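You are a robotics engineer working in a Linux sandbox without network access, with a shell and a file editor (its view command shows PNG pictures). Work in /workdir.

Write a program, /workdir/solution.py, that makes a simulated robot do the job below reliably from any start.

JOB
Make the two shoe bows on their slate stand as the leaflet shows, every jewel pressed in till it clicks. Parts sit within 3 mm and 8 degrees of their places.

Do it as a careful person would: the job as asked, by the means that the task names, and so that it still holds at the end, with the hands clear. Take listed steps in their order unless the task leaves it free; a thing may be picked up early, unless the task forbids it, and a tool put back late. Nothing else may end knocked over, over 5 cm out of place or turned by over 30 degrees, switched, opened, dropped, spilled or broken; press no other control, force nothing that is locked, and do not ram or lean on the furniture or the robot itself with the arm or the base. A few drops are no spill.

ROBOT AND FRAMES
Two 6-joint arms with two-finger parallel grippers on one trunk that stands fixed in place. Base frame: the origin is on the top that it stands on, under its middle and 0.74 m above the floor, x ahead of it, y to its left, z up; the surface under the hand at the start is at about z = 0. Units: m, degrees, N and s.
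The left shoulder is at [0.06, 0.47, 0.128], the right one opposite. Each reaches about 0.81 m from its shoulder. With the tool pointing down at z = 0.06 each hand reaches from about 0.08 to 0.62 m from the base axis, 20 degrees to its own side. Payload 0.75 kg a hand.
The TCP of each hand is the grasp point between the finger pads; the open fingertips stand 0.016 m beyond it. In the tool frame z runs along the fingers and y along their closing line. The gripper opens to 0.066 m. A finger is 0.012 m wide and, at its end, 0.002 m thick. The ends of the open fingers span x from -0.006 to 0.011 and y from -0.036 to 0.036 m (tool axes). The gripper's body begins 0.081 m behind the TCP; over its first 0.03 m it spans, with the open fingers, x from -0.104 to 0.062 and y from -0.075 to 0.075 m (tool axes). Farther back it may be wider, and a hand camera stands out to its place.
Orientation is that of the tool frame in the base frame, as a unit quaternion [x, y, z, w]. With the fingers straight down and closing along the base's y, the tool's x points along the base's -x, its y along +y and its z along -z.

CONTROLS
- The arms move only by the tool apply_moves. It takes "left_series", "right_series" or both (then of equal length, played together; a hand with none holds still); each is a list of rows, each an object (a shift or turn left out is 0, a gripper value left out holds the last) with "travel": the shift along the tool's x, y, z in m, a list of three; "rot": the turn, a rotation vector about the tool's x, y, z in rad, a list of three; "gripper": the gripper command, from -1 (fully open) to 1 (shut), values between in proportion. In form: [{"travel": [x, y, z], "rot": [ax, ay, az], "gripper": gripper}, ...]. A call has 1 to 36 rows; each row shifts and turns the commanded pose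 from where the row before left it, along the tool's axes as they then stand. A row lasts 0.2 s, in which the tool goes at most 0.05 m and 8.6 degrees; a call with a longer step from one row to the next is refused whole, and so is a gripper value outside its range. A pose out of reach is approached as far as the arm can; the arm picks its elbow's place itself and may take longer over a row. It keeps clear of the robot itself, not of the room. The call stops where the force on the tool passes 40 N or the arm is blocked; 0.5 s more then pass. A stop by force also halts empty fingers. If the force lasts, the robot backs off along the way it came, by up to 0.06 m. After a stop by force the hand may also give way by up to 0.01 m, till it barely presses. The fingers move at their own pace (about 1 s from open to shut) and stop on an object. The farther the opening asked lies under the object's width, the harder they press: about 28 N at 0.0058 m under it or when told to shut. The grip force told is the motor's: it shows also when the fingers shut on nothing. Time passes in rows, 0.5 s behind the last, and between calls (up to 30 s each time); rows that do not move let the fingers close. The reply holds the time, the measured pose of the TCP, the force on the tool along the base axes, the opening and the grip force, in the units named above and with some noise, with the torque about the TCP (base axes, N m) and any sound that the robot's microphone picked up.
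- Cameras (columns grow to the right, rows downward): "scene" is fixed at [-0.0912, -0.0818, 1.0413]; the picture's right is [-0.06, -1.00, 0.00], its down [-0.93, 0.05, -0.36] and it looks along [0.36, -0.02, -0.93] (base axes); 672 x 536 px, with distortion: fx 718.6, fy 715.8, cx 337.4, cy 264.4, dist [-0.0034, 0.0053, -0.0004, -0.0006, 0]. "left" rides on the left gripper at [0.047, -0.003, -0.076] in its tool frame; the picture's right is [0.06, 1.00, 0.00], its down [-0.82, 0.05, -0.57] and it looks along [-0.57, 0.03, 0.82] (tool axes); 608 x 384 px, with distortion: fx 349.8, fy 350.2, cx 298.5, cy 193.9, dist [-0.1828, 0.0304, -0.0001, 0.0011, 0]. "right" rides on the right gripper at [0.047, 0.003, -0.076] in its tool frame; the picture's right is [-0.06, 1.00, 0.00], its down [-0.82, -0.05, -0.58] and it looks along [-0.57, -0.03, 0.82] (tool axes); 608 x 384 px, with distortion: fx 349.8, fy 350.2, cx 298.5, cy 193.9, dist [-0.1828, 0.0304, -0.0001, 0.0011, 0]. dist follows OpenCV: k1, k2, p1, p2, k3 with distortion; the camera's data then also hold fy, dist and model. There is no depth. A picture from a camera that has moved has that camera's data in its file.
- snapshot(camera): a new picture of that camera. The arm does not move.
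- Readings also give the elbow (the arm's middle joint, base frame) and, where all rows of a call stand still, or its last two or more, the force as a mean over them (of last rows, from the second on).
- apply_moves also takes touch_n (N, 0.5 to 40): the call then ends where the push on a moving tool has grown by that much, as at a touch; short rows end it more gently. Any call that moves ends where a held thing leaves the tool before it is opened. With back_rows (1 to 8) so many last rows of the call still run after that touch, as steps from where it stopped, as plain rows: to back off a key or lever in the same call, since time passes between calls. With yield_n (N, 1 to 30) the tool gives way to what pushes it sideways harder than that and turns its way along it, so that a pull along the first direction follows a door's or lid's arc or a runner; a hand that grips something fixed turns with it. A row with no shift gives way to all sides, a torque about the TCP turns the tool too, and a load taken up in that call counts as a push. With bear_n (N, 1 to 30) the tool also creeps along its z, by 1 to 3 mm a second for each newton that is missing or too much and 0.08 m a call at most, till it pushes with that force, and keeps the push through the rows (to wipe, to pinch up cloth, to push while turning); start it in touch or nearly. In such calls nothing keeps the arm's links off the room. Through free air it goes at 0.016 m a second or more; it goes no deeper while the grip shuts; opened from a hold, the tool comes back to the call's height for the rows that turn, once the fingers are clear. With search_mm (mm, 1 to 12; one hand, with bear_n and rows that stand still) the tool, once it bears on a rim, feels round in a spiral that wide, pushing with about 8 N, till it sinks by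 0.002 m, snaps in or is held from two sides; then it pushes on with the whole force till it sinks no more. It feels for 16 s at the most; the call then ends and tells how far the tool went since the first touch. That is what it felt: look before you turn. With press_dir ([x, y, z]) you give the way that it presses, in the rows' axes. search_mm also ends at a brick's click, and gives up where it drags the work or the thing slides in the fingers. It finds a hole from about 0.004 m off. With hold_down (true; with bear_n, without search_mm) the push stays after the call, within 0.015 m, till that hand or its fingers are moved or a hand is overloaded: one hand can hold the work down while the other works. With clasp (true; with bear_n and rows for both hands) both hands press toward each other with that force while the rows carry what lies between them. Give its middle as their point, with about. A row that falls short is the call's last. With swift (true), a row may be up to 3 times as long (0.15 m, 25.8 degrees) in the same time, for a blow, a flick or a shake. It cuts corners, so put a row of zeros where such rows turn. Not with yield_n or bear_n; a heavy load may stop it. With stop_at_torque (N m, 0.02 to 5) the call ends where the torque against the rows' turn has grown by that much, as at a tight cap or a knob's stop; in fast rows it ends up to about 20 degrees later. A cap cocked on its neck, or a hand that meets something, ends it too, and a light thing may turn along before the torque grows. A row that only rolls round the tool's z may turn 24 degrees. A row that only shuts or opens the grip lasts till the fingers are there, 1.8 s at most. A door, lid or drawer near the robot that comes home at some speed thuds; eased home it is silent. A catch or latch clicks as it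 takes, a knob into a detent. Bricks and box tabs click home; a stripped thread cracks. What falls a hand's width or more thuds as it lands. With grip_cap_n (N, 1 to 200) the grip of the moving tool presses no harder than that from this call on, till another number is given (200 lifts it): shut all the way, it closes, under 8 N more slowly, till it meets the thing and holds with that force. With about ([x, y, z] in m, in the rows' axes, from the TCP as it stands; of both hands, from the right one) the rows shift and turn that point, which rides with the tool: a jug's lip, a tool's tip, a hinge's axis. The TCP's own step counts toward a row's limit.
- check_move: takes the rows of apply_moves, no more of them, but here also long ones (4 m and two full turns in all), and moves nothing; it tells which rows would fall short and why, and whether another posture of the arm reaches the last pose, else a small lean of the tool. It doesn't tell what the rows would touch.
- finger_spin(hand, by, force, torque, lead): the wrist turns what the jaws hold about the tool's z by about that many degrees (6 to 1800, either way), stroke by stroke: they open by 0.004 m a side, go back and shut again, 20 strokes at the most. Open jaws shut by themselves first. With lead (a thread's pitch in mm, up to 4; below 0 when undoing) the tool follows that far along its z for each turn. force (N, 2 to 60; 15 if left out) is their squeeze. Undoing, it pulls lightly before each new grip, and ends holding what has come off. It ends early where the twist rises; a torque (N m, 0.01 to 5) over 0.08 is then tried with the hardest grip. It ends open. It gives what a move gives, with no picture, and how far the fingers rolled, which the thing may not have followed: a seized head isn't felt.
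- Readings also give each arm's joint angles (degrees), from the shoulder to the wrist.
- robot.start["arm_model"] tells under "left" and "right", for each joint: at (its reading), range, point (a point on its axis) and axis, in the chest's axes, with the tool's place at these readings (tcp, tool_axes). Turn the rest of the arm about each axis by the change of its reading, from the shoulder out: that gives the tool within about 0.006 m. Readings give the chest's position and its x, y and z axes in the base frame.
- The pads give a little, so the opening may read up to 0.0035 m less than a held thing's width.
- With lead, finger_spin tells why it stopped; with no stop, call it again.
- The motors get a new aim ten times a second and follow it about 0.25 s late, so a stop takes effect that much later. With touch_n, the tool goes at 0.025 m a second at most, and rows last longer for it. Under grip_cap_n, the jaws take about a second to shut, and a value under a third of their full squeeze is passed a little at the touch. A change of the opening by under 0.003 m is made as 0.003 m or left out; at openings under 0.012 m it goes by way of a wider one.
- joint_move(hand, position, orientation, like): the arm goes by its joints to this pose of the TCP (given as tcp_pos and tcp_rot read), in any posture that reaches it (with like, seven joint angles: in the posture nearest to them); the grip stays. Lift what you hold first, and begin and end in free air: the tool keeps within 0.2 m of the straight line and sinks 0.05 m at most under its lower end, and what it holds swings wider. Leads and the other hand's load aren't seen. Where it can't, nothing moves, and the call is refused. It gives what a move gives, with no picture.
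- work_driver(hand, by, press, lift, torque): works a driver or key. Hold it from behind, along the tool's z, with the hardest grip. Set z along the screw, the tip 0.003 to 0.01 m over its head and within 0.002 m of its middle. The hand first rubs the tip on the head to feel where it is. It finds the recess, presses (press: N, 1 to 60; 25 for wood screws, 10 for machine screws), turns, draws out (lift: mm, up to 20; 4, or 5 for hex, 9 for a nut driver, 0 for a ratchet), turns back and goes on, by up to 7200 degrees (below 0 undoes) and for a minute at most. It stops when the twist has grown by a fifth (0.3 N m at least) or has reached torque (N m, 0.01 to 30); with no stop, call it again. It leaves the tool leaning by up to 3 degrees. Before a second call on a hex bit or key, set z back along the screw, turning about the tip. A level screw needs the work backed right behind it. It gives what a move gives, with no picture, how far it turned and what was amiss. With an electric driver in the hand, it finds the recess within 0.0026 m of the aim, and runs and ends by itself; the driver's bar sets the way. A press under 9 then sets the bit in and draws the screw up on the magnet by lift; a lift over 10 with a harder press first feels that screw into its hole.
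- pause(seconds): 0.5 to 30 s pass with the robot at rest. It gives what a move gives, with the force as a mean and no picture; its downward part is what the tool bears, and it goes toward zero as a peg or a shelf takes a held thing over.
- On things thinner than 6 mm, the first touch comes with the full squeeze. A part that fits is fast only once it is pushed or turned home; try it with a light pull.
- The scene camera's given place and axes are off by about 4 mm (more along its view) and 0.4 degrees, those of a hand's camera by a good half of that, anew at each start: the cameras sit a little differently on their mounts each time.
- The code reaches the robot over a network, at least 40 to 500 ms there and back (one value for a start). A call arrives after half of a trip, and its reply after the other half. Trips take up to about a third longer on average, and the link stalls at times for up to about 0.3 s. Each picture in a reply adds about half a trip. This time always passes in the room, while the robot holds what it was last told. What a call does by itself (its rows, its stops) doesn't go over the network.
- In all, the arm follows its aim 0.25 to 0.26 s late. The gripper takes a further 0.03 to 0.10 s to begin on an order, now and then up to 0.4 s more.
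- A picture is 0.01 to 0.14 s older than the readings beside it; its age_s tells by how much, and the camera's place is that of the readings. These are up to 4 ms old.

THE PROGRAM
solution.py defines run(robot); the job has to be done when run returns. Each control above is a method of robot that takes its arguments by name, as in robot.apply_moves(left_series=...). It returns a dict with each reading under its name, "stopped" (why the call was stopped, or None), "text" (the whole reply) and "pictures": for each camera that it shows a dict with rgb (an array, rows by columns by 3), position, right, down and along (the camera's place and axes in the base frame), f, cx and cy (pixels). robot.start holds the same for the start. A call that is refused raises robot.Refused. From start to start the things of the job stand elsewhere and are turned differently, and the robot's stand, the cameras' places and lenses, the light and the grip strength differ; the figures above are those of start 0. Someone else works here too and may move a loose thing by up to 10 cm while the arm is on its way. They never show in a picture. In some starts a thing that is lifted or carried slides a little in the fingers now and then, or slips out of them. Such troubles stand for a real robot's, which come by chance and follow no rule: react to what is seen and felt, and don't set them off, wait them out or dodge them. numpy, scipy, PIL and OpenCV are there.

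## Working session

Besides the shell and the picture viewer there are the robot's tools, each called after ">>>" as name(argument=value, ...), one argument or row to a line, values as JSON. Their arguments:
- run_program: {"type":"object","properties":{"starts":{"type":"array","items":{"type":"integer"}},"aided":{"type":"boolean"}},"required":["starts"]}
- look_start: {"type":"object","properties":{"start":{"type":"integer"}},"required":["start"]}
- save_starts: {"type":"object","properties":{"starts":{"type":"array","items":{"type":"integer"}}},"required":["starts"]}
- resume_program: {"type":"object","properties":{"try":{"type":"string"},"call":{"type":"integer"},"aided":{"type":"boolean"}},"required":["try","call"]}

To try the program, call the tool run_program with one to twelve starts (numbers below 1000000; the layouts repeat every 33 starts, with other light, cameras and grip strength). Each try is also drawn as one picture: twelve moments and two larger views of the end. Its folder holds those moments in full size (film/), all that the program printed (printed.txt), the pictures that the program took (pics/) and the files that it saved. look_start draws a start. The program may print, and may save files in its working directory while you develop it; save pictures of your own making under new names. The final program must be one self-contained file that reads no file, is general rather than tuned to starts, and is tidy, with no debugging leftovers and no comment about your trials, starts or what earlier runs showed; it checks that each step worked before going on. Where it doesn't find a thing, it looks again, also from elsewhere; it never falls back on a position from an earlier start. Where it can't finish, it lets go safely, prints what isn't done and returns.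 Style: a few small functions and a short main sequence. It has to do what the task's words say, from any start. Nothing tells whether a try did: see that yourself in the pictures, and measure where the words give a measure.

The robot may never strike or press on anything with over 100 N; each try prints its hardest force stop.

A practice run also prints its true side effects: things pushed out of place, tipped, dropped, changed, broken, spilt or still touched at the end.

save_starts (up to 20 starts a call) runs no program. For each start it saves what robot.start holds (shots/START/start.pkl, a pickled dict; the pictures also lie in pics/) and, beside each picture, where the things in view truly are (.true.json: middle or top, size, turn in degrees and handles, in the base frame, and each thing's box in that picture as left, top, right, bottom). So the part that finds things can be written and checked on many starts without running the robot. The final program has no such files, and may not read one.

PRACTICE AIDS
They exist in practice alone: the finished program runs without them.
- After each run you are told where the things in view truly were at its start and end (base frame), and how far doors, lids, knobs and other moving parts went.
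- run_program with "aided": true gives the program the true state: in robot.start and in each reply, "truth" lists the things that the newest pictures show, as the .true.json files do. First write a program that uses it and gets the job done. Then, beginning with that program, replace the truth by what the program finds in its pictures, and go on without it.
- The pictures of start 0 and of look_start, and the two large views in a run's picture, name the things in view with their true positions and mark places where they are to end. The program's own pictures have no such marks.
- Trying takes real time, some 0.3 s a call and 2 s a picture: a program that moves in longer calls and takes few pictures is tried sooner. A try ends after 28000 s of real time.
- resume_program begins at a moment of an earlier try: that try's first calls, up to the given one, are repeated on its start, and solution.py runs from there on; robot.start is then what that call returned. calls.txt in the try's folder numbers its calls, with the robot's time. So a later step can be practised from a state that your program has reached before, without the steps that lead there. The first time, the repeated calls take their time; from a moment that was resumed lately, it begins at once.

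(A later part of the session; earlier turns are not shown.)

```bash
cd /workdir && cat src/e_motion.py src/f_kinds.py src/g_jewels.py
```

```text
class Arm(Body):
    """Moves one arm in the slate's frame and takes its pictures."""

    OPEN = 66 * MM
    STIFFNESS = np.array([260, 340, 245, 52, 95, 52]) * DEG  # of the joints, N m a degree
    PLAY = np.array([0.25, 1.0, 0.9, 0.4, 0.6, 0.45])  # degrees that a joint loses when it turns back

    def __init__(self, robot, side):
        super().__init__(robot.start, side)
        self.robot, self.lead = robot, np.zeros(6)
        self.snaps, self.pops = 0, []  # how many jewels were heard going home, and where coming loose
        self.load, self.held = None, np.eye(4)  # the part in the fingers, and its pose between them
        self.note(robot.start)
        self.aim = self.read

    def note(self, reading):
        self.read = read_pose(reading, self.side)
        self.width, self.force = reading[self.side + "_width"], np.array(reading[self.side + "_ft_force"])
        heard = str(reading.get("heard"))
        self.snaps += "snap" in heard or "click" in heard
        if "pop" in heard:
            self.pops.append(self.here[:3, 3])
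        if "left the tool" in str(reading.get("stopped")):
            self.load = None

    @property
    def here(self):
        return self.tips(self.read)

    def send(self, aims, width=None, give=0.04):
        """Lead the command through poses given as the robot reads them."""
        for start in range(0, len(aims), 36):
            rows = []
            for aim in aims[start:start + 36]:
                step = difference(inverse(self.aim) @ aim, np.eye(4))
                rows.append({"travel": step[:3].round(4).tolist(), "rot": step[3:].round(3).tolist()})
                if width is not None:
                    rows[-1]["gripper"] = float(np.clip(1 - 2 * width / self.OPEN, -1, 1))
                self.aim = self.aim @ nudge(np.eye(4), rows[-1]["travel"] + rows[-1]["rot"])
            try:
                reading = self.robot.apply_moves(**{self.side + "_series": rows})
            except self.robot.Refused as refusal:
                self.rejoin()
                raise Trouble(f"a move was refused: {refusal}") from refusal
            self.note(reading)
            if reading["stopped"]:
                self.aim = self.read
                raise Trouble(f"the {self.side} arm {reading['stopped']}")
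            lag = difference(self.aim, self.read)
            if "out of reach" in reading["text"] or length(lag[:3]) > give or length(lag[3:]) > 8 * DEG:
                self.rejoin()
                raise Trouble(f"the {self.side} arm fell short")

    def rejoin(self):
        """Bring the command back to where the hand is, by a small move of the joints."""
        pose = self.link.nearest(raised(self.read, 0.01))
        with suppress(self.robot.Refused):
            self.note(self.robot.joint_move(
                hand=self.side, position=pose[:3, 3].tolist(),
                orientation=Rotation.from_matrix(pose[:3, :3]).as_quat().tolist()))
        self.aim = self.read

    def grip(self, width):
        self.send([self.aim], width)

    def sink(self, depth):
        """Lower the command straight down, or raise it for a depth below zero."""
        count = math.ceil(abs(depth) / (4 * MM) + 1e-6)
        self.send([raised(self.aim, -depth * (k + 1) / count) for k in range(count)])

    def descend(self, depth):
        """Lower the fingertips by this much, unless they meet something first."""
        goal = self.here[2, 3] - depth
        for _ in range(3):
            self.sink(self.here[2, 3] - goal)
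            if self.here[2, 3] < goal + 0.8 * MM or self.force[2] > 9:
                break

    def touch(self, depth):
        """Sink till the hand or its load rests on what is thought to lie this far below."""
        free = self.force[2]
        self.sink(max(depth, MM))
        for _ in range(9):
            height = self.here[2, 3]
            self.sink(1.5 * MM)
            if self.here[2, 3] > height - 0.5 * MM and self.force[2] > free + 3.5:
                return
        raise Trouble("nothing is felt where something should be")

    def press(self, most, depth):
        """Press straight down till something snaps, the force is reached or the depth is made."""
        start, snaps, floor = self.link.angles(self.aim), self.snaps, self.here[2, 3] - depth
        spot = lambda angles: (self.link.pose(angles) @ self.TIPS)[:3, 3]
        levers = np.array([spot(start + turns) - spot(start - turns) for turns in np.eye(6)]) / (2 * DEG)
        before, push = self.force, np.zeros(3)
        for _ in range(14):
            push += 3 * Z + (before - self.force) * (0.6, 0.6, 0)
            self.send(self.through([start - levers @ push / self.STIFFNESS]), give=0.1)
            if self.snaps > snaps or self.force[2] > most or self.here[2, 3] < floor:
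                break
        self.send(self.through([start]))

    def rise(self, height):
        """Postures that take the hand straight up, taking up the joints' play first."""
        start = self.link.angles(self.aim)
        turns = self.link.angles(self.link.nearest(raised(self.read, height))) - self.link.angles(self.read)
        play = np.clip(4 * turns, -self.PLAY, self.PLAY) * (turns * self.slack(start) > 0)
        return [start + play + turns * part for part in (0.1, 0.4, 1, 1)]

    def lift(self, height):
        self.send(self.through(self.rise(height)))

    def line(self, start, goal, stride):
        """Poses on a straight way, turning the way round that the wrist allows."""
        goal = self.link.nearest(goal)
        step, ends = difference(goal, start), (self.link.angles(start), self.link.angles(goal))
        wide = abs(ends[1] - ends[0])[3:].max() > 40
        count = max(1, math.ceil(length(step[:3]) / stride), math.ceil(length(step[3:]) / (8 * DEG)))
        for count in range(count, count + 60):
            poses = []
            for part in np.arange(1, count + 1) / count:
                pose = nudge(start, step * part)
                if wide:
                    pose[:3, :3] = self.link.pose(ends[0] + (ends[1] - ends[0]) * part)[:3, :3]
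                poses.append(self.link.nearest(pose))
            steps = np.array([difference(b, a) for a, b in zip([start] + poses, poses)])
            if length(steps[:, 3:]).max() < 8.3 * DEG and length(steps[:, :3]).max() < 0.048:
                return poses
        raise Trouble("the arm has no smooth way there")

    def through(self, postures):
        aims = [self.aim]
        for angles in postures:
            aims += self.line(aims[-1], self.link.pose(angles), 0.04)
        return aims[1:]

    def move(self, *goals, width=None):
        """Take the fingertips through these poses."""
        self.send(self.through(map(self.angles_for, goals)), width)

    def slack(self, angles):
        """Turns of the joints that lift the hand clear of a posture, each beyond its friction."""
        wrists = [self.link.pose(angles + turns) @ shift(z=-self.link.palm)
                  for turns in ((1.3, -2, -3, 0, 0, 0), 0)]
        turns = self.link.angles(shift(*difference(*wrists)[:3]) @ self.link.pose(angles)) - angles
        turns = (turns + 180) % 360 - 180
        return np.where(turns > -0.7, np.maximum(turns, 1.3), np.minimum(turns, -1.3))

    def swoop(self, goal, before, width=None, gain=1.0):
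        """Come down on a pose with every joint turning one known way, so that friction repeats."""
        angles = self.angles_for(goal)
        slack = self.slack(angles)
        descent = [angles + self.lead + slack * part for part in (1, 1, 0.75, 0.5, 0.25, 0.08, 0, 0)]
        self.send(self.through([*before, *descent]), width)
        lag = self.link.angles(self.aim) - self.link.angles(self.read)
        self.lead = np.clip(self.lead + gain * (lag - self.lead), -6, 6)

    def settle(self, goal, within):
        """Repeat the swoop till the fingertips stand this near to a pose."""
        for tries in range(6):
            miss = difference(goal, self.here)
            if length(miss[:2]) < within * (1 + tries / 4) and abs(miss[2]) < 2 * MM and length(miss[3:]) < DEG:
                break
            self.swoop(goal, self.rise(np.clip(miss[2] + 24 * MM, 6 * MM, 30 * MM)), gain=1 if length(miss[:3]) > 3 * MM else 0.6)

    def picture(self):
        picture = self.robot.snapshot(camera=self.side)["pictures"][self.side]
        view = View(picture, self.width)
        self.read = self.read_at(view)
        return self.place(view)

    def vantage(self, target, distance, yaw, pitch):
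        """The pose from which a target shows just beyond the fingertips, so far from them."""
        pose = hand(*target, yaw, pitch)
        return pose @ shift(*unit(self.mount[:3, 3]) * distance)


# ------------------------------------------------------------------ the parts
# A part's frame has its origin in the middle of its foot (or hole) and z up.

def colour(hue, span, strength):
    """A tone that goes from 0 to 1 where a picture has this hue."""
    def tone(rgb):
        h, s, v = cv2.cvtColor(np.float32(rgb).reshape(1, -1, 3), cv2.COLOR_RGB2HSV)[0].T
        near = np.clip((span - abs((h - hue + 180) % 360 - 180)) / 8 + 0.5, 0, 1)
        return (near * np.clip((s * v / (v + 0.04) - strength) / 0.3 + 0.5, 0, 1)).reshape(rgb.shape[:-1])
    tone.bleeds = True  # the colour ends a little short of a thing's true edge, or beyond it
    return tone


def filled(outline, heights):
    """Points that fill an outline at these heights."""
    grid = np.array(list(product(np.arange(-70, 70.1, 1.4), repeat=2)))
    contour = np.float32(outline)
    grid = grid[[cv2.pointPolygonTest(contour, tuple(point), False) > 0 for point in grid]]
    edge = along(flat(outline), 1.4 * MM)[0][:, :2] / MM
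    return np.vstack([flat(np.vstack([grid, edge]), height) for height in heights])


class Grip:
    """A way to take a part: where the pads meet it, how wide it is there, and at which turns."""

    def __init__(self, spot, yaw, width, turns, roll=0, makeshift=False):
        self.frame = shift(*np.multiply(spot, MM)) @ turn(Z, yaw) @ turn(X, roll)
        self.width, self.turns, self.makeshift = width * MM, turns, makeshift


class Plate:
    """A tail or a bow."""

    def __init__(self, name, count, tone, plan, rings, grips):
        self.name, self.count, self.tone, self.plan = name, count, tone, plan
        self.rings, self.grips, self.turns = rings, grips, grips[0].turns
        self.rim = along(flat(plan, BEVEL), 2.5 * MM)
        self.circles = [along(flat(circle(radius)[::way], RING_TOP, x), 3 * MM)
                        for x, inner in rings for radius, way in ((inner, 1), (inner + 2, -1))]
        self.cloud = np.vstack([filled(plan, (0, PLATE_TOP))]
                               + [flat(circle(inner + 1, 60), RING_TOP, x) for x, inner in rings])
        self.middle = self.cloud.mean(0)

    def outline(self, eye, view):
        """The plate's rim, where it doesn't show right beside a ring, and the rings' edges."""
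        rim = silhouette(self.rim, (BEVEL - 0.3) * MM, eye)
        points = rim[0] + (eye - rim[0]) * (RING_TOP * MM - rim[0][:, 2:]) / (eye[2] - rim[0][:, 2:])
        for x, radius in self.rings:
            clear = length(points[:, :2] / MM - (x, 0)) > radius + 3.5
            points, rim = points[clear], [each[clear] for each in rim]
        edges = [rim] + [silhouette(ring, 0, eye) for ring in self.circles]
        return [(self.tone, *map(np.vstack, zip(*edges)))]


class Jewel:
    """A mirror-bright body under a coloured crown, as a stack of rings."""

    def __init__(self, name, count, tone, girdle, shoulder, table, grips):
        self.name, self.count, self.tone, self.turns = name, count, tone, grips[0].turns
        self.grips = grips + [Grip((0, 0, 8), 0, 16, [0], roll, makeshift=True) for roll in (90, -90)]
        self.round = len(girdle) > 4
        self.cloud = np.vstack([filled(girdle, (0, 5, 10)), filled(shoulder, [13.3]), filled(table, [16])])
        self.middle = np.array([0, 0, 7 * MM])
        fillet = 1.0 if self.round else 0.3
        rings = np.array([flat(girdle * 0, 0), flat(girdle - fillet * unit(girdle)), flat(girdle, fillet),
                          flat(girdle, 10), flat(shoulder, 13.3), flat(table, 16), flat(table * 0, 16)])
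        ahead = np.roll(rings, -1, axis=1)
        areas = np.cross(ahead[:-1] - rings[1:], ahead[1:] - rings[:-1]) / 2
        edges = [(rings[k, i], ahead[k, i], areas[k - 1, i], areas[k, i], k in (1, 3))
                 for k in range(1, 6) for i in range(len(girdle))]
        edges += [(rings[k, i], rings[k + 1, i], areas[k, i - 1], areas[k, i], not self.round)
                  for k in range(2, 5) for i in range(len(girdle))]
        if not self.round:
            socket = flat(oblong(4.4, 6.4))
            edges += [(socket[i - 1], socket[i], -Z, -Z, True) for i in range(4)]
        self.points, self.tangents, *self.sides, self.sharp = map(np.array, zip(*[
            (a + (b - a) * (k + 0.5) / count, (b - a) / count, *rest) for a, b, *rest in edges
            for count in [math.ceil(length(b - a) / (2.5 * MM))] for k in range(count)]))
        parts = [0.5] if self.round else np.arange(0.1, 1, 0.2)
        belts = 0.55 * rings[3:6] + 0.45 * rings[4:]
        self.spots = np.vstack([belts + (np.roll(belts, -1, axis=1) - belts) * part
                                for part in parts]).reshape(-1, 3)
        self.areas = np.tile(areas[3:].reshape(-1, 3), (len(parts), 1)) / len(parts)
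        self.girth, self.area = length(ahead[3] - rings[3]).sum(), areas[3:, :, 2].sum()


def mirrored(half, axis):
    return np.vstack([half, np.multiply(half, axis)[::-1]])


BEVEL, PLATE_TOP, RING_TOP, INNER_RING, OUTER_RING = 8.0, 9.0, 11.7, 26.0, 50.0
BOW_FOOT, JEWEL_FOOT, RIM_TOP = 31.0, 40.0, 43.0
GOLD_TONE = colour(53, 13, 0.46)
TAIL_PLAN = mirrored([(0.1, -16.2), (17.9, -60.2), (26.3, -47.4), (40, -51.8), (12, 13.2)], (-1, 1))
BOW_PLAN = mirrored(mirrored([(65, 0.1), (66.5, 12), (64.55, 22.8), (58.15, 28.3), (45, 28.25),
                              (27.85, 22.55), (11, 13)], (-1, 1)), (1, -1))
BOW_RINGS = [(side * x, radius) for side in (1, -1) for x, radius in ((INNER_RING, 7.3), (OUTER_RING, 9.8))]
TAIL_GRIPS = [Grip((side * 19.7, -32.7, 4.5), side * 22.7 + way, 22.5, [0])
              for side in (1, -1) for way in (90, -90)]
BOW_GRIPS = [Grip((x, 0, 4.5), 0, width, [0, 180], makeshift=x != 0)
             for x, width in ((0, 26), (51, 56.5), (-51, 56.5))]
TAIL = Plate("tail", 2, GOLD_TONE, TAIL_PLAN, [], TAIL_GRIPS)
RED = Plate("red bow", 1, colour(2, 18, 0.42), BOW_PLAN, BOW_RINGS, BOW_GRIPS)
BLUE = Plate("blue bow", 1, colour(220, 25, 0.44), BOW_PLAN, BOW_RINGS, BOW_GRIPS)
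KNOT = Jewel("knot jewel", 2, colour(320, 28, 0.28), oblong(11, 14), oblong(8.8, 11.8), oblong(5.8, 8.8),
             [Grip((0, 0, 5.5), yaw, width, [0, 180]) for yaw, width in ((0, 28), (90, 22))])
GREEN, YELLOW = (Jewel(name, 4, tone, circle(radius), circle(0.82 * radius), circle(0.52 * radius),
                       [Grip((0, 0, 5.5), 0, 2 * radius, range(0, 360, 15))])
                 for name, tone, radius in (("green jewel", colour(140, 40, 0.35), 7),
                                            ("yellow jewel", GOLD_TONE, 9.5)))
KINDS = TAIL, RED, BLUE, KNOT, GREEN, YELLOW


class Part:
    def __init__(self, kind, pose):
        self.kind, self.pose, self.place = kind, pose, None
        self.post = np.zeros(3)  # of a bow on its post: how far off its hole's middle the post stands

    @property
    def middle(self):
        return carry(self.pose, self.kind.middle)

    @property
    def cloud(self):
        return carry(self.pose, self.kind.cloud)

    def gap(self, spot):
        return length(self.cloud[:, :2] - spot[:2]).min()

    def lies_at(self, pose):
        return any(length(carry(pose @ turn(Z, spin), self.kind.cloud) - self.cloud).mean() < 6 * MM
                   for spin in self.kind.turns) and length((self.pose - pose)[:3, 3]) < 3.5 * MM


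def without(view, parts, margin=2 * MM):
    """A copy of a view in which these parts are hidden."""
    view = copy(view)
    for part in parts:
        view.hide(part.cloud, margin)
    return view


class Place:
    """Where a part belongs: on a post, or so far along the bow that sits at another place."""

    def __init__(self, kind, side, height, carrier=None, ring=0):
        self.kind, self.carrier, self.height = kind, carrier, height * MM
        self.spot = np.array([POST_X, side * POST_Y - ring, height]) * MM
        self.entry = ((RIM_TOP if ring else POST_TOP) - height) * MM  # where it first meets either
        self.offset = np.array([ring, 0, height - BOW_FOOT]) * MM
        self.clicked = False


def leaflet_steps():
    """The places, step by step as the leaflet shows them, each from right to left."""
    bows = {side: Place(kind, side, BOW_FOOT) for side, kind in ((-1, BLUE), (1, RED))}
    jewels = [[Place(kind, side, JEWEL_FOOT, bows[side], ring) for side in bows for ring in rings]
              for kind, rings in ((KNOT, [0]), (GREEN, [INNER_RING, -INNER_RING]),
                                  (YELLOW, [OUTER_RING, -OUTER_RING]))]
    return [[Place(TAIL, side, SLATE_TOP) for side in bows], list(bows.values()), *jewels]
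# ------------------------------------------------------ how a jewel is lying

class Glimpse:
    """A cut-out of a view round a spot, as maps of its edges' directions and of a crown's colour."""

    HALF, PER_METRE = 90, 3000

    def __init__(self, view, spot, kind, blur):
        self.view, self.middle = view, view.project(spot)
        self.zoom = self.PER_METRE * carry(inverse(view.pose), spot)[2] / view.focal
        steps = np.arange(-self.HALF, self.HALF + 1) / self.zoom
        rgb, free = view.sample(np.dstack(np.meshgrid(steps, steps)) + self.middle)
        soft = cv2.GaussianBlur(np.log(rgb + 0.12), (0, 0), max(0.9, 0.8 * self.zoom))
        down, right = np.gradient(soft * max(1, self.zoom), axis=(0, 1))
        xx, xy, yy = (np.mean(a * b, -1) for a, b in ((right, right), (right, down), (down, down)))
        energy = xx + yy + 0.018 ** 2
        tone = kind.tone(rgb)
        glare = rgb.min(-1) * view.grey > 235
        crown = tone - (1 - tone) * np.clip((rgb.max(-1) - 0.12) / 0.25, 0, 1) * ~glare
        maps = np.dstack([(yy - xx) / energy, -2 * xy / energy, crown]) * free[..., None]
        self.maps = cv2.GaussianBlur(np.float32(maps), (0, 0), blur * self.PER_METRE)
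        self.shown = free[60:-60, 60:-60].mean()

    def project(self, points):
        return (self.view.project(points) - self.middle) * self.zoom + self.HALF

    def score(self, kind, pose, shifts, above=-1.0):
        """How well a jewel (above a height) at a pose, and at each shift, explains the cut-out."""
        eye = unit(carry(inverse(pose), self.view.pose[:3, 3]) - kind.middle)
        one, other = (side @ eye > 0 for side in kind.sides)
        shown = ((one != other) | (kind.sharp & one)) & (kind.points[:, 2] > above)
        facing = kind.areas @ eye > 0
        pixels = self.project(carry(pose, np.vstack([kind.points[shown], kind.spots[facing]])))
        ends = self.project(carry(pose, kind.points[shown] + kind.tangents[shown]))
        run = (ends - pixels[:len(ends)]) @ (1, 1j) / (kind.girth * self.PER_METRE)
        doubled = run * run / (abs(run) + 1e-9)
        weights = np.zeros((len(pixels), 3), np.float32)
        weights[:len(run), 0], weights[:len(run), 1] = doubled.real, doubled.imag
        weights[len(run):, 2] = kind.areas[facing] @ eye / kind.area
        moves = self.project(carry(pose, kind.middle) + np.vstack([[0, 0, 0], shifts]))
        grid = np.float32(moves[1:] - moves[0])[:, None] + np.float32(pixels)
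        found = cv2.remap(self.maps, grid, None, cv2.INTER_LINEAR)
        return found.reshape(len(shifts), -1) @ weights.ravel() - 0.12 * abs(run).sum()


def lattice(reach, step, heights=(0,)):
    steps = np.arange(-round(reach / step), round(reach / step) + 1) * step
    return np.array(list(product(steps, steps, heights)))


def lowest(kind, pose):
    return (kind.cloud @ pose[2, :3]).min() + pose[2, 3]


def best_shift(kind, glimpses, pose, shifts, floor):
    scores = sum((glimpse.score(kind, pose, shifts) / len(glimpses) for glimpse in glimpses), np.zeros(len(shifts)))
    scores -= 0.1 * np.maximum(0, (floor - lowest(kind, pose) - shifts[:, 2]) / MM - 1)
    return scores.max(), shift(*shifts[scores.argmax()]) @ pose


def polish(kind, glimpses, pose, axes, rise, floor):
    """Climb to the best pose nearby, turning about these axes by less and less."""
    for angle in (8, 8, 4, 4, 2):
        step = angle / 12 * MM
        shifts = lattice(2 * step, step, (0, step, -step) if rise else (0,))
        for axis in axes or [Z]:
            pivot = shift(*carry(pose, kind.middle))
            turned = [pivot @ turn(axis, way) @ inverse(pivot) @ pose
                      for way in ((0, angle, -angle) if axes else (0,))]
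            score, pose = max((best_shift(kind, glimpses, pose, shifts, floor) for pose in turned), key=first)
    return score, pose


def attitudes(kind, tipped):
    """Ways that a jewel may be turned."""
    for lean in range(0, 181 if tipped else 1, 15):
        for swing in np.linspace(0, 360, max(1, round(24 * math.sin(lean * DEG))), endpoint=False):
            for spin in [0] if kind.round else range(0, 180, 15):
                yield turn(Z, swing) @ turn(Y, lean) @ turn(Z, spin)


def seek_jewel(kind, views, spot, floors, reach, tipped):
    """The score and pose of a jewel that rests on one of the floors near a spot."""
    coarse, fine = ([Glimpse(view, spot, kind, blur * MM) for view in views] for blur in (0.7, 0.3))
    shifts = lattice(reach, 1.5 * MM, floors)
    found = []
    for attitude in attitudes(kind, tipped):
        middle = carry(attitude, kind.middle)
        pose = shift(*spot[:2] - middle[:2], -lowest(kind, attitude)) @ attitude
        found.append(best_shift(kind, coarse, pose, shifts, min(floors)))
    axes = [X, Y] * tipped + [Z] * (tipped or not kind.round)
    found = sorted(found, key=first)[-12 if tipped else -2:]
    return max((polish(kind, fine, pose, axes, tipped, min(floors)) for _, pose in found), key=first)
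```

```bash
cd /workdir && cat src/h_ground.py src/i_find.py src/j_cell.py
```

```text
# ------------------------------------------------------------- keeping clear

def section(depth, back, front, inner, outer, spacing):
    corners = flat([(back, inner), (front, inner), (front, outer), (back, outer)], -depth)
    return np.vstack([corners, along(corners, spacing * MM)[0]])


FINGER = np.vstack([section(0, -6, 6, 0, 2.5, 3), section(5, -7, 6.5, 0, 4, 3),
                    section(10, -9, 7.5, 0, 6, 3), section(18, -12, 9, 0.5, 9.5, 4),
                    section(30, -16, 11, 1.5, 15, 5), section(48, -22, 20, 3, 24, 8)])
PALM = np.vstack([section(70, -30, 25, -60, 60, 20), section(85, 30, 68, -22, 22, 15),
                  section(97, -107, 59, -75, 75, 18), section(97, -60, 20, -35, 35, 25),
                  section(130, -107, 62, -75, 75, 25), section(216, -55, 55, -55, 55, 30)])


class Ground:
    """A map of the heights that the hands have to stay above."""

    CELL, CORNER, SHAPE = 2 * MM, np.array([-0.42, -0.8]), (450, 800)

    def __init__(self, arms, slate, parts):
        x, y = np.indices(self.SHAPE) * self.CELL + self.CORNER[:, None, None]
        self.height = np.clip((x - LEAFLET_FOOT) * LEAFLET_SLOPE, 0, 0.23) * (abs(y) < LEAFLET_HALF)
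        self.height[abs(y) > 0.47] = 0.118
        trunk = arms[0].foot
        for spot, radius, top in [(trunk[:3, 3], 0.055, 1.0)] + [
                (carry(trunk, arm.link.shoulder), 0.11, 0.2) for arm in arms]:
            self.height[np.hypot(x - spot[0], y - spot[1]) < radius] = top
        self.height, self.grown = np.float32(self.height), {}
        self.add_top(BOARD)
        for top in [SLATE] + PEGS + POSTS:
            self.add_top(carry(slate, top))
        for cloud in (part.cloud for part in parts):
            np.maximum.at(self.height, self.cells(cloud), cloud[:, 2])

    def cells(self, points):
        cells = np.rint((points[:, :2] - self.CORNER) / self.CELL).astype(int)
        return tuple(np.clip(cells, 0, np.subtract(self.SHAPE, 1)).T)

    def add_top(self, corners):
        cv2.fillPoly(self.height, [np.int32(self.cells(corners)[::-1]).T.copy()], corners[0, 2])

    def heights(self, points, margin):
        """The height of whatever lies within a margin (in cells) of the points."""
        if margin not in self.grown:
            disc = cv2.getStructuringElement(cv2.MORPH_ELLIPSE, (2 * margin + 1,) * 2)
            self.grown[margin] = cv2.dilate(self.height, disc)
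        return self.grown[margin][self.cells(points)]

    def above(self, points, margin):
        return (points[:, 2] - self.heights(points, margin)).min()

    def room(self, tips, width, margin):
        """The height left under a hand that is open this wide."""
        fingers = carry(tips, np.vstack(both_fingers(FINGER, width)))
        return min(self.above(fingers, margin), self.above(carry(tips, PALM), max(margin, 4)) - 4 * MM)


# --------------------------------------------------------- finding the parts

class Plan:
    """The views laid flat this far over the stage and blended, without the leaflet and the robot."""

    CELL = 2 * MM

    def __init__(self, views, stage, over):
        x, y = np.meshgrid(np.arange(-0.28, 0.34, self.CELL), np.arange(-0.52, 0.52, self.CELL), indexing="ij")
        heights = stage.heights(np.c_[x.ravel(), y.ravel()], 0).reshape(x.shape)
        self.open = maximum_filter(heights, 5) < 0.11
        self.floor = np.where((x < LEAFLET_FOOT) & self.open, heights, 0).clip(BOARD_TOP * MM)
        z = cv2.GaussianBlur(self.floor, (0, 0), 1) + over
        self.points, self.layers = np.dstack([x, y, z]), []
        behind = (x - LEAFLET_FOOT) * LEAFLET_SLOPE - z
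        for view in views:
            eye = view.pose[:3, 3]
            before = eye[2] - (eye[0] - LEAFLET_FOOT) * LEAFLET_SLOPE
            crossing = eye[1] + (y - eye[1]) * before / np.maximum(before + behind, 1e-3)
            printed = (behind > 8 * MM) & (abs(crossing) < LEAFLET_HALF)
            steep = (eye[2] - z) / length(self.points - eye)
            self.layers.append((view, np.float32(view.project(self.points)),
                                np.float32(steep ** 6 / (eye[2] - z) ** 2 * ~printed)))

    def blend(self, tone, hidden):
        total, weights = 0, 0.05
        for view, pixels, weight in self.layers:
            rgb, free = without(view, hidden, 3 * MM).sample(pixels)
            total, weights = total + tone(rgb) * weight * free, weights + weight * free
        return np.float32(total / weights * self.open)

    def peaks(self, image, least):
        """The spots where an image is brightest, the best first."""
        image = cv2.GaussianBlur(image, (0, 0), 1.7)
        top = (image == maximum_filter(image, 9)) & (image > least)
        return self.points[top][np.argsort(-image[top])]


def oddness(rgb):
    """What stands out from the stage, whose edges run along the rows of a plan."""
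    r, g, b = np.moveaxis(np.log(rgb + 0.1), -1, 0)
    bands = [np.uint8(np.clip(128 + 90 * band, 0, 255)) for band in ((r + g + b) / 9, b - r, g - r)]
    return np.minimum(length(np.dstack([band / 90 - median_filter(band, (1, 31)) / 90 for band in bands])), 0.3)


def nearest_views(views, spot, count):
    """The views that show a spot best."""
    def clearness(view):
        ray = view.pose[:3, 3] - spot
        return view.sample(view.project(spot + flat(circle(8, 8))))[1].mean() ** 2 * ray[2] / (ray @ ray)
    return [view for view in sorted(views, key=clearness)[-count:] if clearness(view) > 0]


def find_plate(kind, plan, known, ground):
    """A plate that is not known yet, lying flat or leaning on something, if there is one."""
    twins = [part for part in known if part.kind is kind]
    score, row, column, yaw = best_stamp(plan.blend(kind.tone, twins), kind.plan, plan.CELL, (1, 4),
                                         range(0, 360 // len(kind.turns), 6))
    if score < 0.3:
        return None
    lying = shift(*plan.points[row, column, :2]) @ turn(Z, yaw)
    pivot, fits = shift(*kind.middle), []
    views = nearest_views([view for view, *_ in plan.layers], plan.points[row, column], 5)
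    views = [without(view, twins) for view in views]
    for lean, way in [(0, X), *product((12, 24), flat(circle(1, 8)) / MM)]:
        pose = lying @ pivot @ turn(way, lean) @ inverse(pivot)
        cloud = carry(pose, kind.cloud)
        pose = raised(pose, np.percentile(ground.heights(cloud, 0) - cloud[:, 2], 93))
        fits.append(Fit(kind.outline, views, pose, trust(5, 6), (9, 6, 4, 3), carry(pose, kind.middle)))
    fit = max(fits, key=lambda fit: fit.matched * (1.05 if fit is fits[0] else 1))
    return Part(kind, fit.pose) if fit.share > 0.4 else None


def settled(kind, pose, floors):
    """A jewel's pose, made exactly upright, face down or on its side where it nearly is."""
    lean = tilt(pose)
    rest = 90 * round(lean / 90)
    if abs(lean - rest) > 12:
        return pose
    pivot = shift(*carry(pose, kind.middle))
    pose = pivot @ turn(unit(np.cross(Z, pose[:3, 2])), rest - lean) @ inverse(pivot) @ pose
    drops = floors - lowest(kind, pose)
    return raised(pose, drops[abs(drops).argmin()].clip(-2 * MM, 2 * MM))


def find_jewel(kinds, views, spot, ground, tipped):
    """The jewel of these kinds that best explains the views of a spot, and its score."""
    floors = np.unique(ground.heights(spot + lattice(9 * MM, 3 * MM), 0).round(3))[:3]
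    found = [(*seek_jewel(kind, views, spot, floors, 7.5 * MM, tipped), kind) for kind in kinds]
    score, pose, kind = max(found, key=first)
    return score, Part(kind, settled(kind, pose, floors))


def odd_spots(plan, known):
    """Spots beside the slate where something small lies, those at the leaflet's foot first."""
    odd = plan.blend(oddness, known)
    spots = plan.peaks(odd - median_filter(odd, (21, 1)), 0.04)
    spots = spots[(spots[:, 0] < LEAFLET_FOOT + 0.03) & (spots[:, 2] < 0.02)][:24]
    return sorted(spots, key=lambda spot: abs(spot[0] - LEAFLET_FOOT) > 0.02)


def strange_spots(plan, known):
    """Spots on the slate, and on the plates there, that do not have the colour they should have."""
    def strange(rgb):
        dark = np.clip((0.6 - rgb.max(-1)) / 0.15, 0, 1) * np.clip((0.2 - np.ptp(rgb, axis=-1)) / 0.1, 0, 1)
        due = np.select([plan.floor > height for height in (0.044, 0.036, 0.027, 0.015)],
                        [1 - KNOT.tone(rgb), RED.tone(rgb) + BLUE.tone(rgb), TAIL.tone(rgb) + dark, dark], 1)
        return np.clip(1 - due, 0, 1)

    image = plan.blend(strange, [part for part in known if isinstance(part.kind, Jewel)])
    return list(plan.peaks(cv2.morphologyEx(image, cv2.MORPH_OPEN, np.ones((3, 3))), 0.3)[:10])
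# ------------------------------------------------- the two arms at their table

TOUR = [((0.13, 0.08), 0.17, 0, -10), ((0.13, 0.30), 0.2, 0, -10), ((-0.07, 0.3), 0.2, 0, -20),
        ((-0.13, 0.12), 0.2, 0, -30), ((-0.04, 0.14), 0.11, 0, -20), ((0.02, 0.08), 0.12, 60, -10),
        ((0.02, 0.08), 0.11, -90, 10), ((0.21, 0.06), 0.12, -45, 20), ((0.21, 0.19), 0.12, 0, 10)]
CLOSE_UPS = [(0, 20), (-60, 30), (40, 30)]


class Cell:
    """The two arms and what they know of the table."""

    def __init__(self, robot):
        self.arms = [Arm(robot, "right"), Arm(robot, "left")]
        self.slate, self.parts, self.active = np.eye(4), [], self.arms[1]
        for arm in self.arms:
            arm.foot = shift(-0.28, 0.08)

    def ground(self, without=None):
        return Ground(self.arms, self.slate, [part for part in self.parts if part is not without])

    def missing(self, sort=object):
        return [kind for kind in KINDS
                if isinstance(kind, sort) and sum(part.kind is kind for part in self.parts) < kind.count]

    def part_at(self, place):
        return next((part for part in self.parts if place and part.place is place), None)

    def goal(self, place):
        pose = level(self.slate @ shift(*place.spot) @ turn(Z, -90))
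        if bow := self.part_at(place.carrier):
            pose[:3, 3] = carry(bow.pose, place.offset + bow.post * (place.kind is KNOT))
        return pose

    def nearer_arm(self, spot):
        return self.arms[int(spot[1] > self.arms[0].foot[1, 3])]

    def rest(self, arm):
        self.travel(arm, arm.foot @ hand(0.25, 0.4 * arm.sign, 0.2), self.ground())

    def use(self, arm):
        """Send the other arm out of the way."""
        if self.active is not arm:
            self.rest(self.active)
        self.active = arm

    def way(self, arm, goal, ground):
        """Two poses, over the hand and over the goal, between which the way is low but clear."""
        def lack(pose):
            room = ground.room(pose, arm.width if arm.load else Arm.OPEN, 5)
            if arm.load:
                room = min(room, ground.above(carry(pose @ arm.held, arm.load.kind.cloud), 5))
            return np.clip(0.02 - room, 0, 0.05)

        ways = []
        for height in np.arange(0.03, 0.21, 0.01):
            ends = [raised(pose, max(0, height - pose[2, 3])) for pose in (arm.here, goal)]
            reads = [arm.link.nearest(arm.link.pose(arm.angles_for(end))) for end in ends]
            lacks = [lack(arm.tips(read)) for read in reads[:1] + arm.line(*reads, 0.01)]
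            if not any(lacks):
                return ends
            ways.append((sum(lacks) + height / 10, ends))
        return min(ways, key=first)[1]

    def travel(self, arm, goal, ground):
        arm.move(*self.way(arm, goal, ground), goal, width=Arm.OPEN)

    def look(self, arm, target, distance, yaw, pitch):
        """A view of a target from the pose nearest to the one asked that the arm can take."""
        ground = self.ground()
        choices = product(range(-180, 180, 15), range(-30, 51, 10), (1, 0.75, 1.3))
        for swing, lean, scale in sorted(choices, key=lambda c: abs(c[0]) / 2 + abs(c[1] - pitch) + 50 * abs(c[2] - 1)):
            pose = arm.vantage(target, distance * scale, yaw + swing, lean)
            if arm.strain(pose) < math.inf and ground.room(pose, Arm.OPEN, 5) > 0.015:
                self.use(arm)
                self.travel(arm, pose, ground)
                return [arm.picture()]
        return []

    def tour(self, arm, swing=0):
        """Views of the arm's half of the table, one by one."""
        for (x, y), distance, yaw, pitch in TOUR:
            yield from self.look(arm, (x, y * arm.sign, 0.02), distance, (yaw + swing) * arm.sign, pitch)

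    def orient(self, arm):
        """Take a first view of the stage, and learn from it roughly where the arm stands."""
        for aside in (0.02, 0.12, -0.08):
            for view in self.look(arm, (0, aside * arm.sign, 0.02), 0.2, 0, -10):
                score, slate = seek_slate(view)
                if score < 0.4:
                    continue
                if not any(each.sightings for each in self.arms):
                    centre = shift(*-slate[:3, 3])
                    slate = centre @ slate
                    for each in self.arms:
                        each.foot = centre @ each.foot
                if arm.learn(view, slate):
                    return view
        raise Trouble("the slate is not to be seen")

    def teach(self, arm):
        """Teach an arm where its fingertips truly are, and give the views taken for it."""
        views = [self.orient(arm)]
        for view in self.tour(arm):
            views.append(view)
            arm.learn(view)
        arm.fit_mount(views)
        arm.adjust()
        arm.taught = True
        return map(arm.place, views)

    def survey(self, swing):
        """Views of the whole table by both arms."""
        arms = sorted(self.arms, key=lambda arm: arm is self.active)
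        return [view for arm in arms for view in (self.tour(arm, swing) if arm.taught else self.teach(arm))]

    def bare(self, view, spot, margin=2 * MM):
        """A view without the known parts that might hide what lies at a spot."""
        return without(view, [part for part in self.parts if part.middle[2] > spot[2] - 4 * MM
                              and length(part.middle - spot) > 9 * MM], margin)

    def close_ups(self, spot):
        """Three near views of a spot from different sides."""
        arm = self.nearer_arm(spot)
        return [view for yaw, pitch in CLOSE_UPS for view in self.look(arm, spot, 0.05, yaw * arm.sign, pitch)]

    def find_slate(self, views):
        """Find the slate anew, since it is loose too, and take what stands on it along."""
        old = level(self.slate, 0)
        guesses = [old] + [pose for _, pose in sorted(map(seek_slate, views), key=first)[-3:]]
        fit = max((Fit(slate_outline, nearest_views(views, guess[:3, 3], 8), guess,
                       trust((8, 8, 0.2), (0.1, 0.1, 3)), (12, 8, 5, 3)) for guess in guesses),
                  key=lambda fit: fit.matched)
        self.slate = level(fit.pose, 0) if fit.share > 0.4 else old
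        for part in self.parts:
            part.pose = self.slate @ inverse(old) @ part.pose

    def jewel_near(self, kinds, views, spot, tipped):
        """The jewel of these kinds that best explains the views of a spot, and its score."""
        views = [self.bare(view, spot) for view in nearest_views(views, spot, 3)]
        return find_jewel(kinds, views, spot, self.ground(), tipped)

    def take_stock(self, views):
        """Find all parts that are not in their places yet."""
        self.parts = [part for part in self.parts if part.place]
        stage, suspects = self.ground(), []
        plan = Plan(views, stage, 10 * MM)
        for kind in self.missing():
            if isinstance(kind, Plate):
                while kind in self.missing() and (part := find_plate(kind, plan, self.parts, self.ground())):
                    self.parts.append(part)
                continue
            for spot in plan.peaks(plan.blend(kind.tone, self.parts), 0.25)[:kind.count + 2]:
                if kind in self.missing() and self.vacant(spot):
                    score, part = self.jewel_near([kind], views, spot, False)
                    self.parts.append(part) if score > 0.8 and spot[2] < 0.025 else suspects.append(spot)
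        if self.missing():
            plan = Plan(views, stage, 2 * MM)
            spots = strange_spots(plan, self.parts) + odd_spots(plan, self.parts)
            self.find_tipped(views, suspects + [spot + 5 * MM * Z for spot in spots])

    def vacant(self, spot):
        return all(part.gap(spot) > 5 * MM for part in self.parts
                   if isinstance(part.kind, Jewel) or not part.place)

    def likely_jewels(self, views, spots):
        """What may be missing jewels near the spots: plain cases at once, then the rest, best first."""
        doubtful = []
        for spot in spots:
            if self.missing(Jewel) and self.vacant(spot):
                score, part = self.jewel_near(self.missing(Jewel), views, spot, True)
                if score > 1:
                    yield part
                elif score > 0.55:
                    doubtful.append((score, part))
        yield from (part for _, part in sorted(doubtful, key=first, reverse=True)[:4])

    def find_tipped(self, views, spots):
        """Find jewels whichever way up they lie, and make sure of each from close by."""
        for seen in self.likely_jewels(views, spots):
            if self.missing(Jewel) and self.vacant(seen.middle):
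                score, part = self.jewel_near(self.missing(Jewel), self.close_ups(seen.middle), seen.middle, True)
                if score > 0.75 and self.vacant(part.middle):
                    self.parts.append(part)
```

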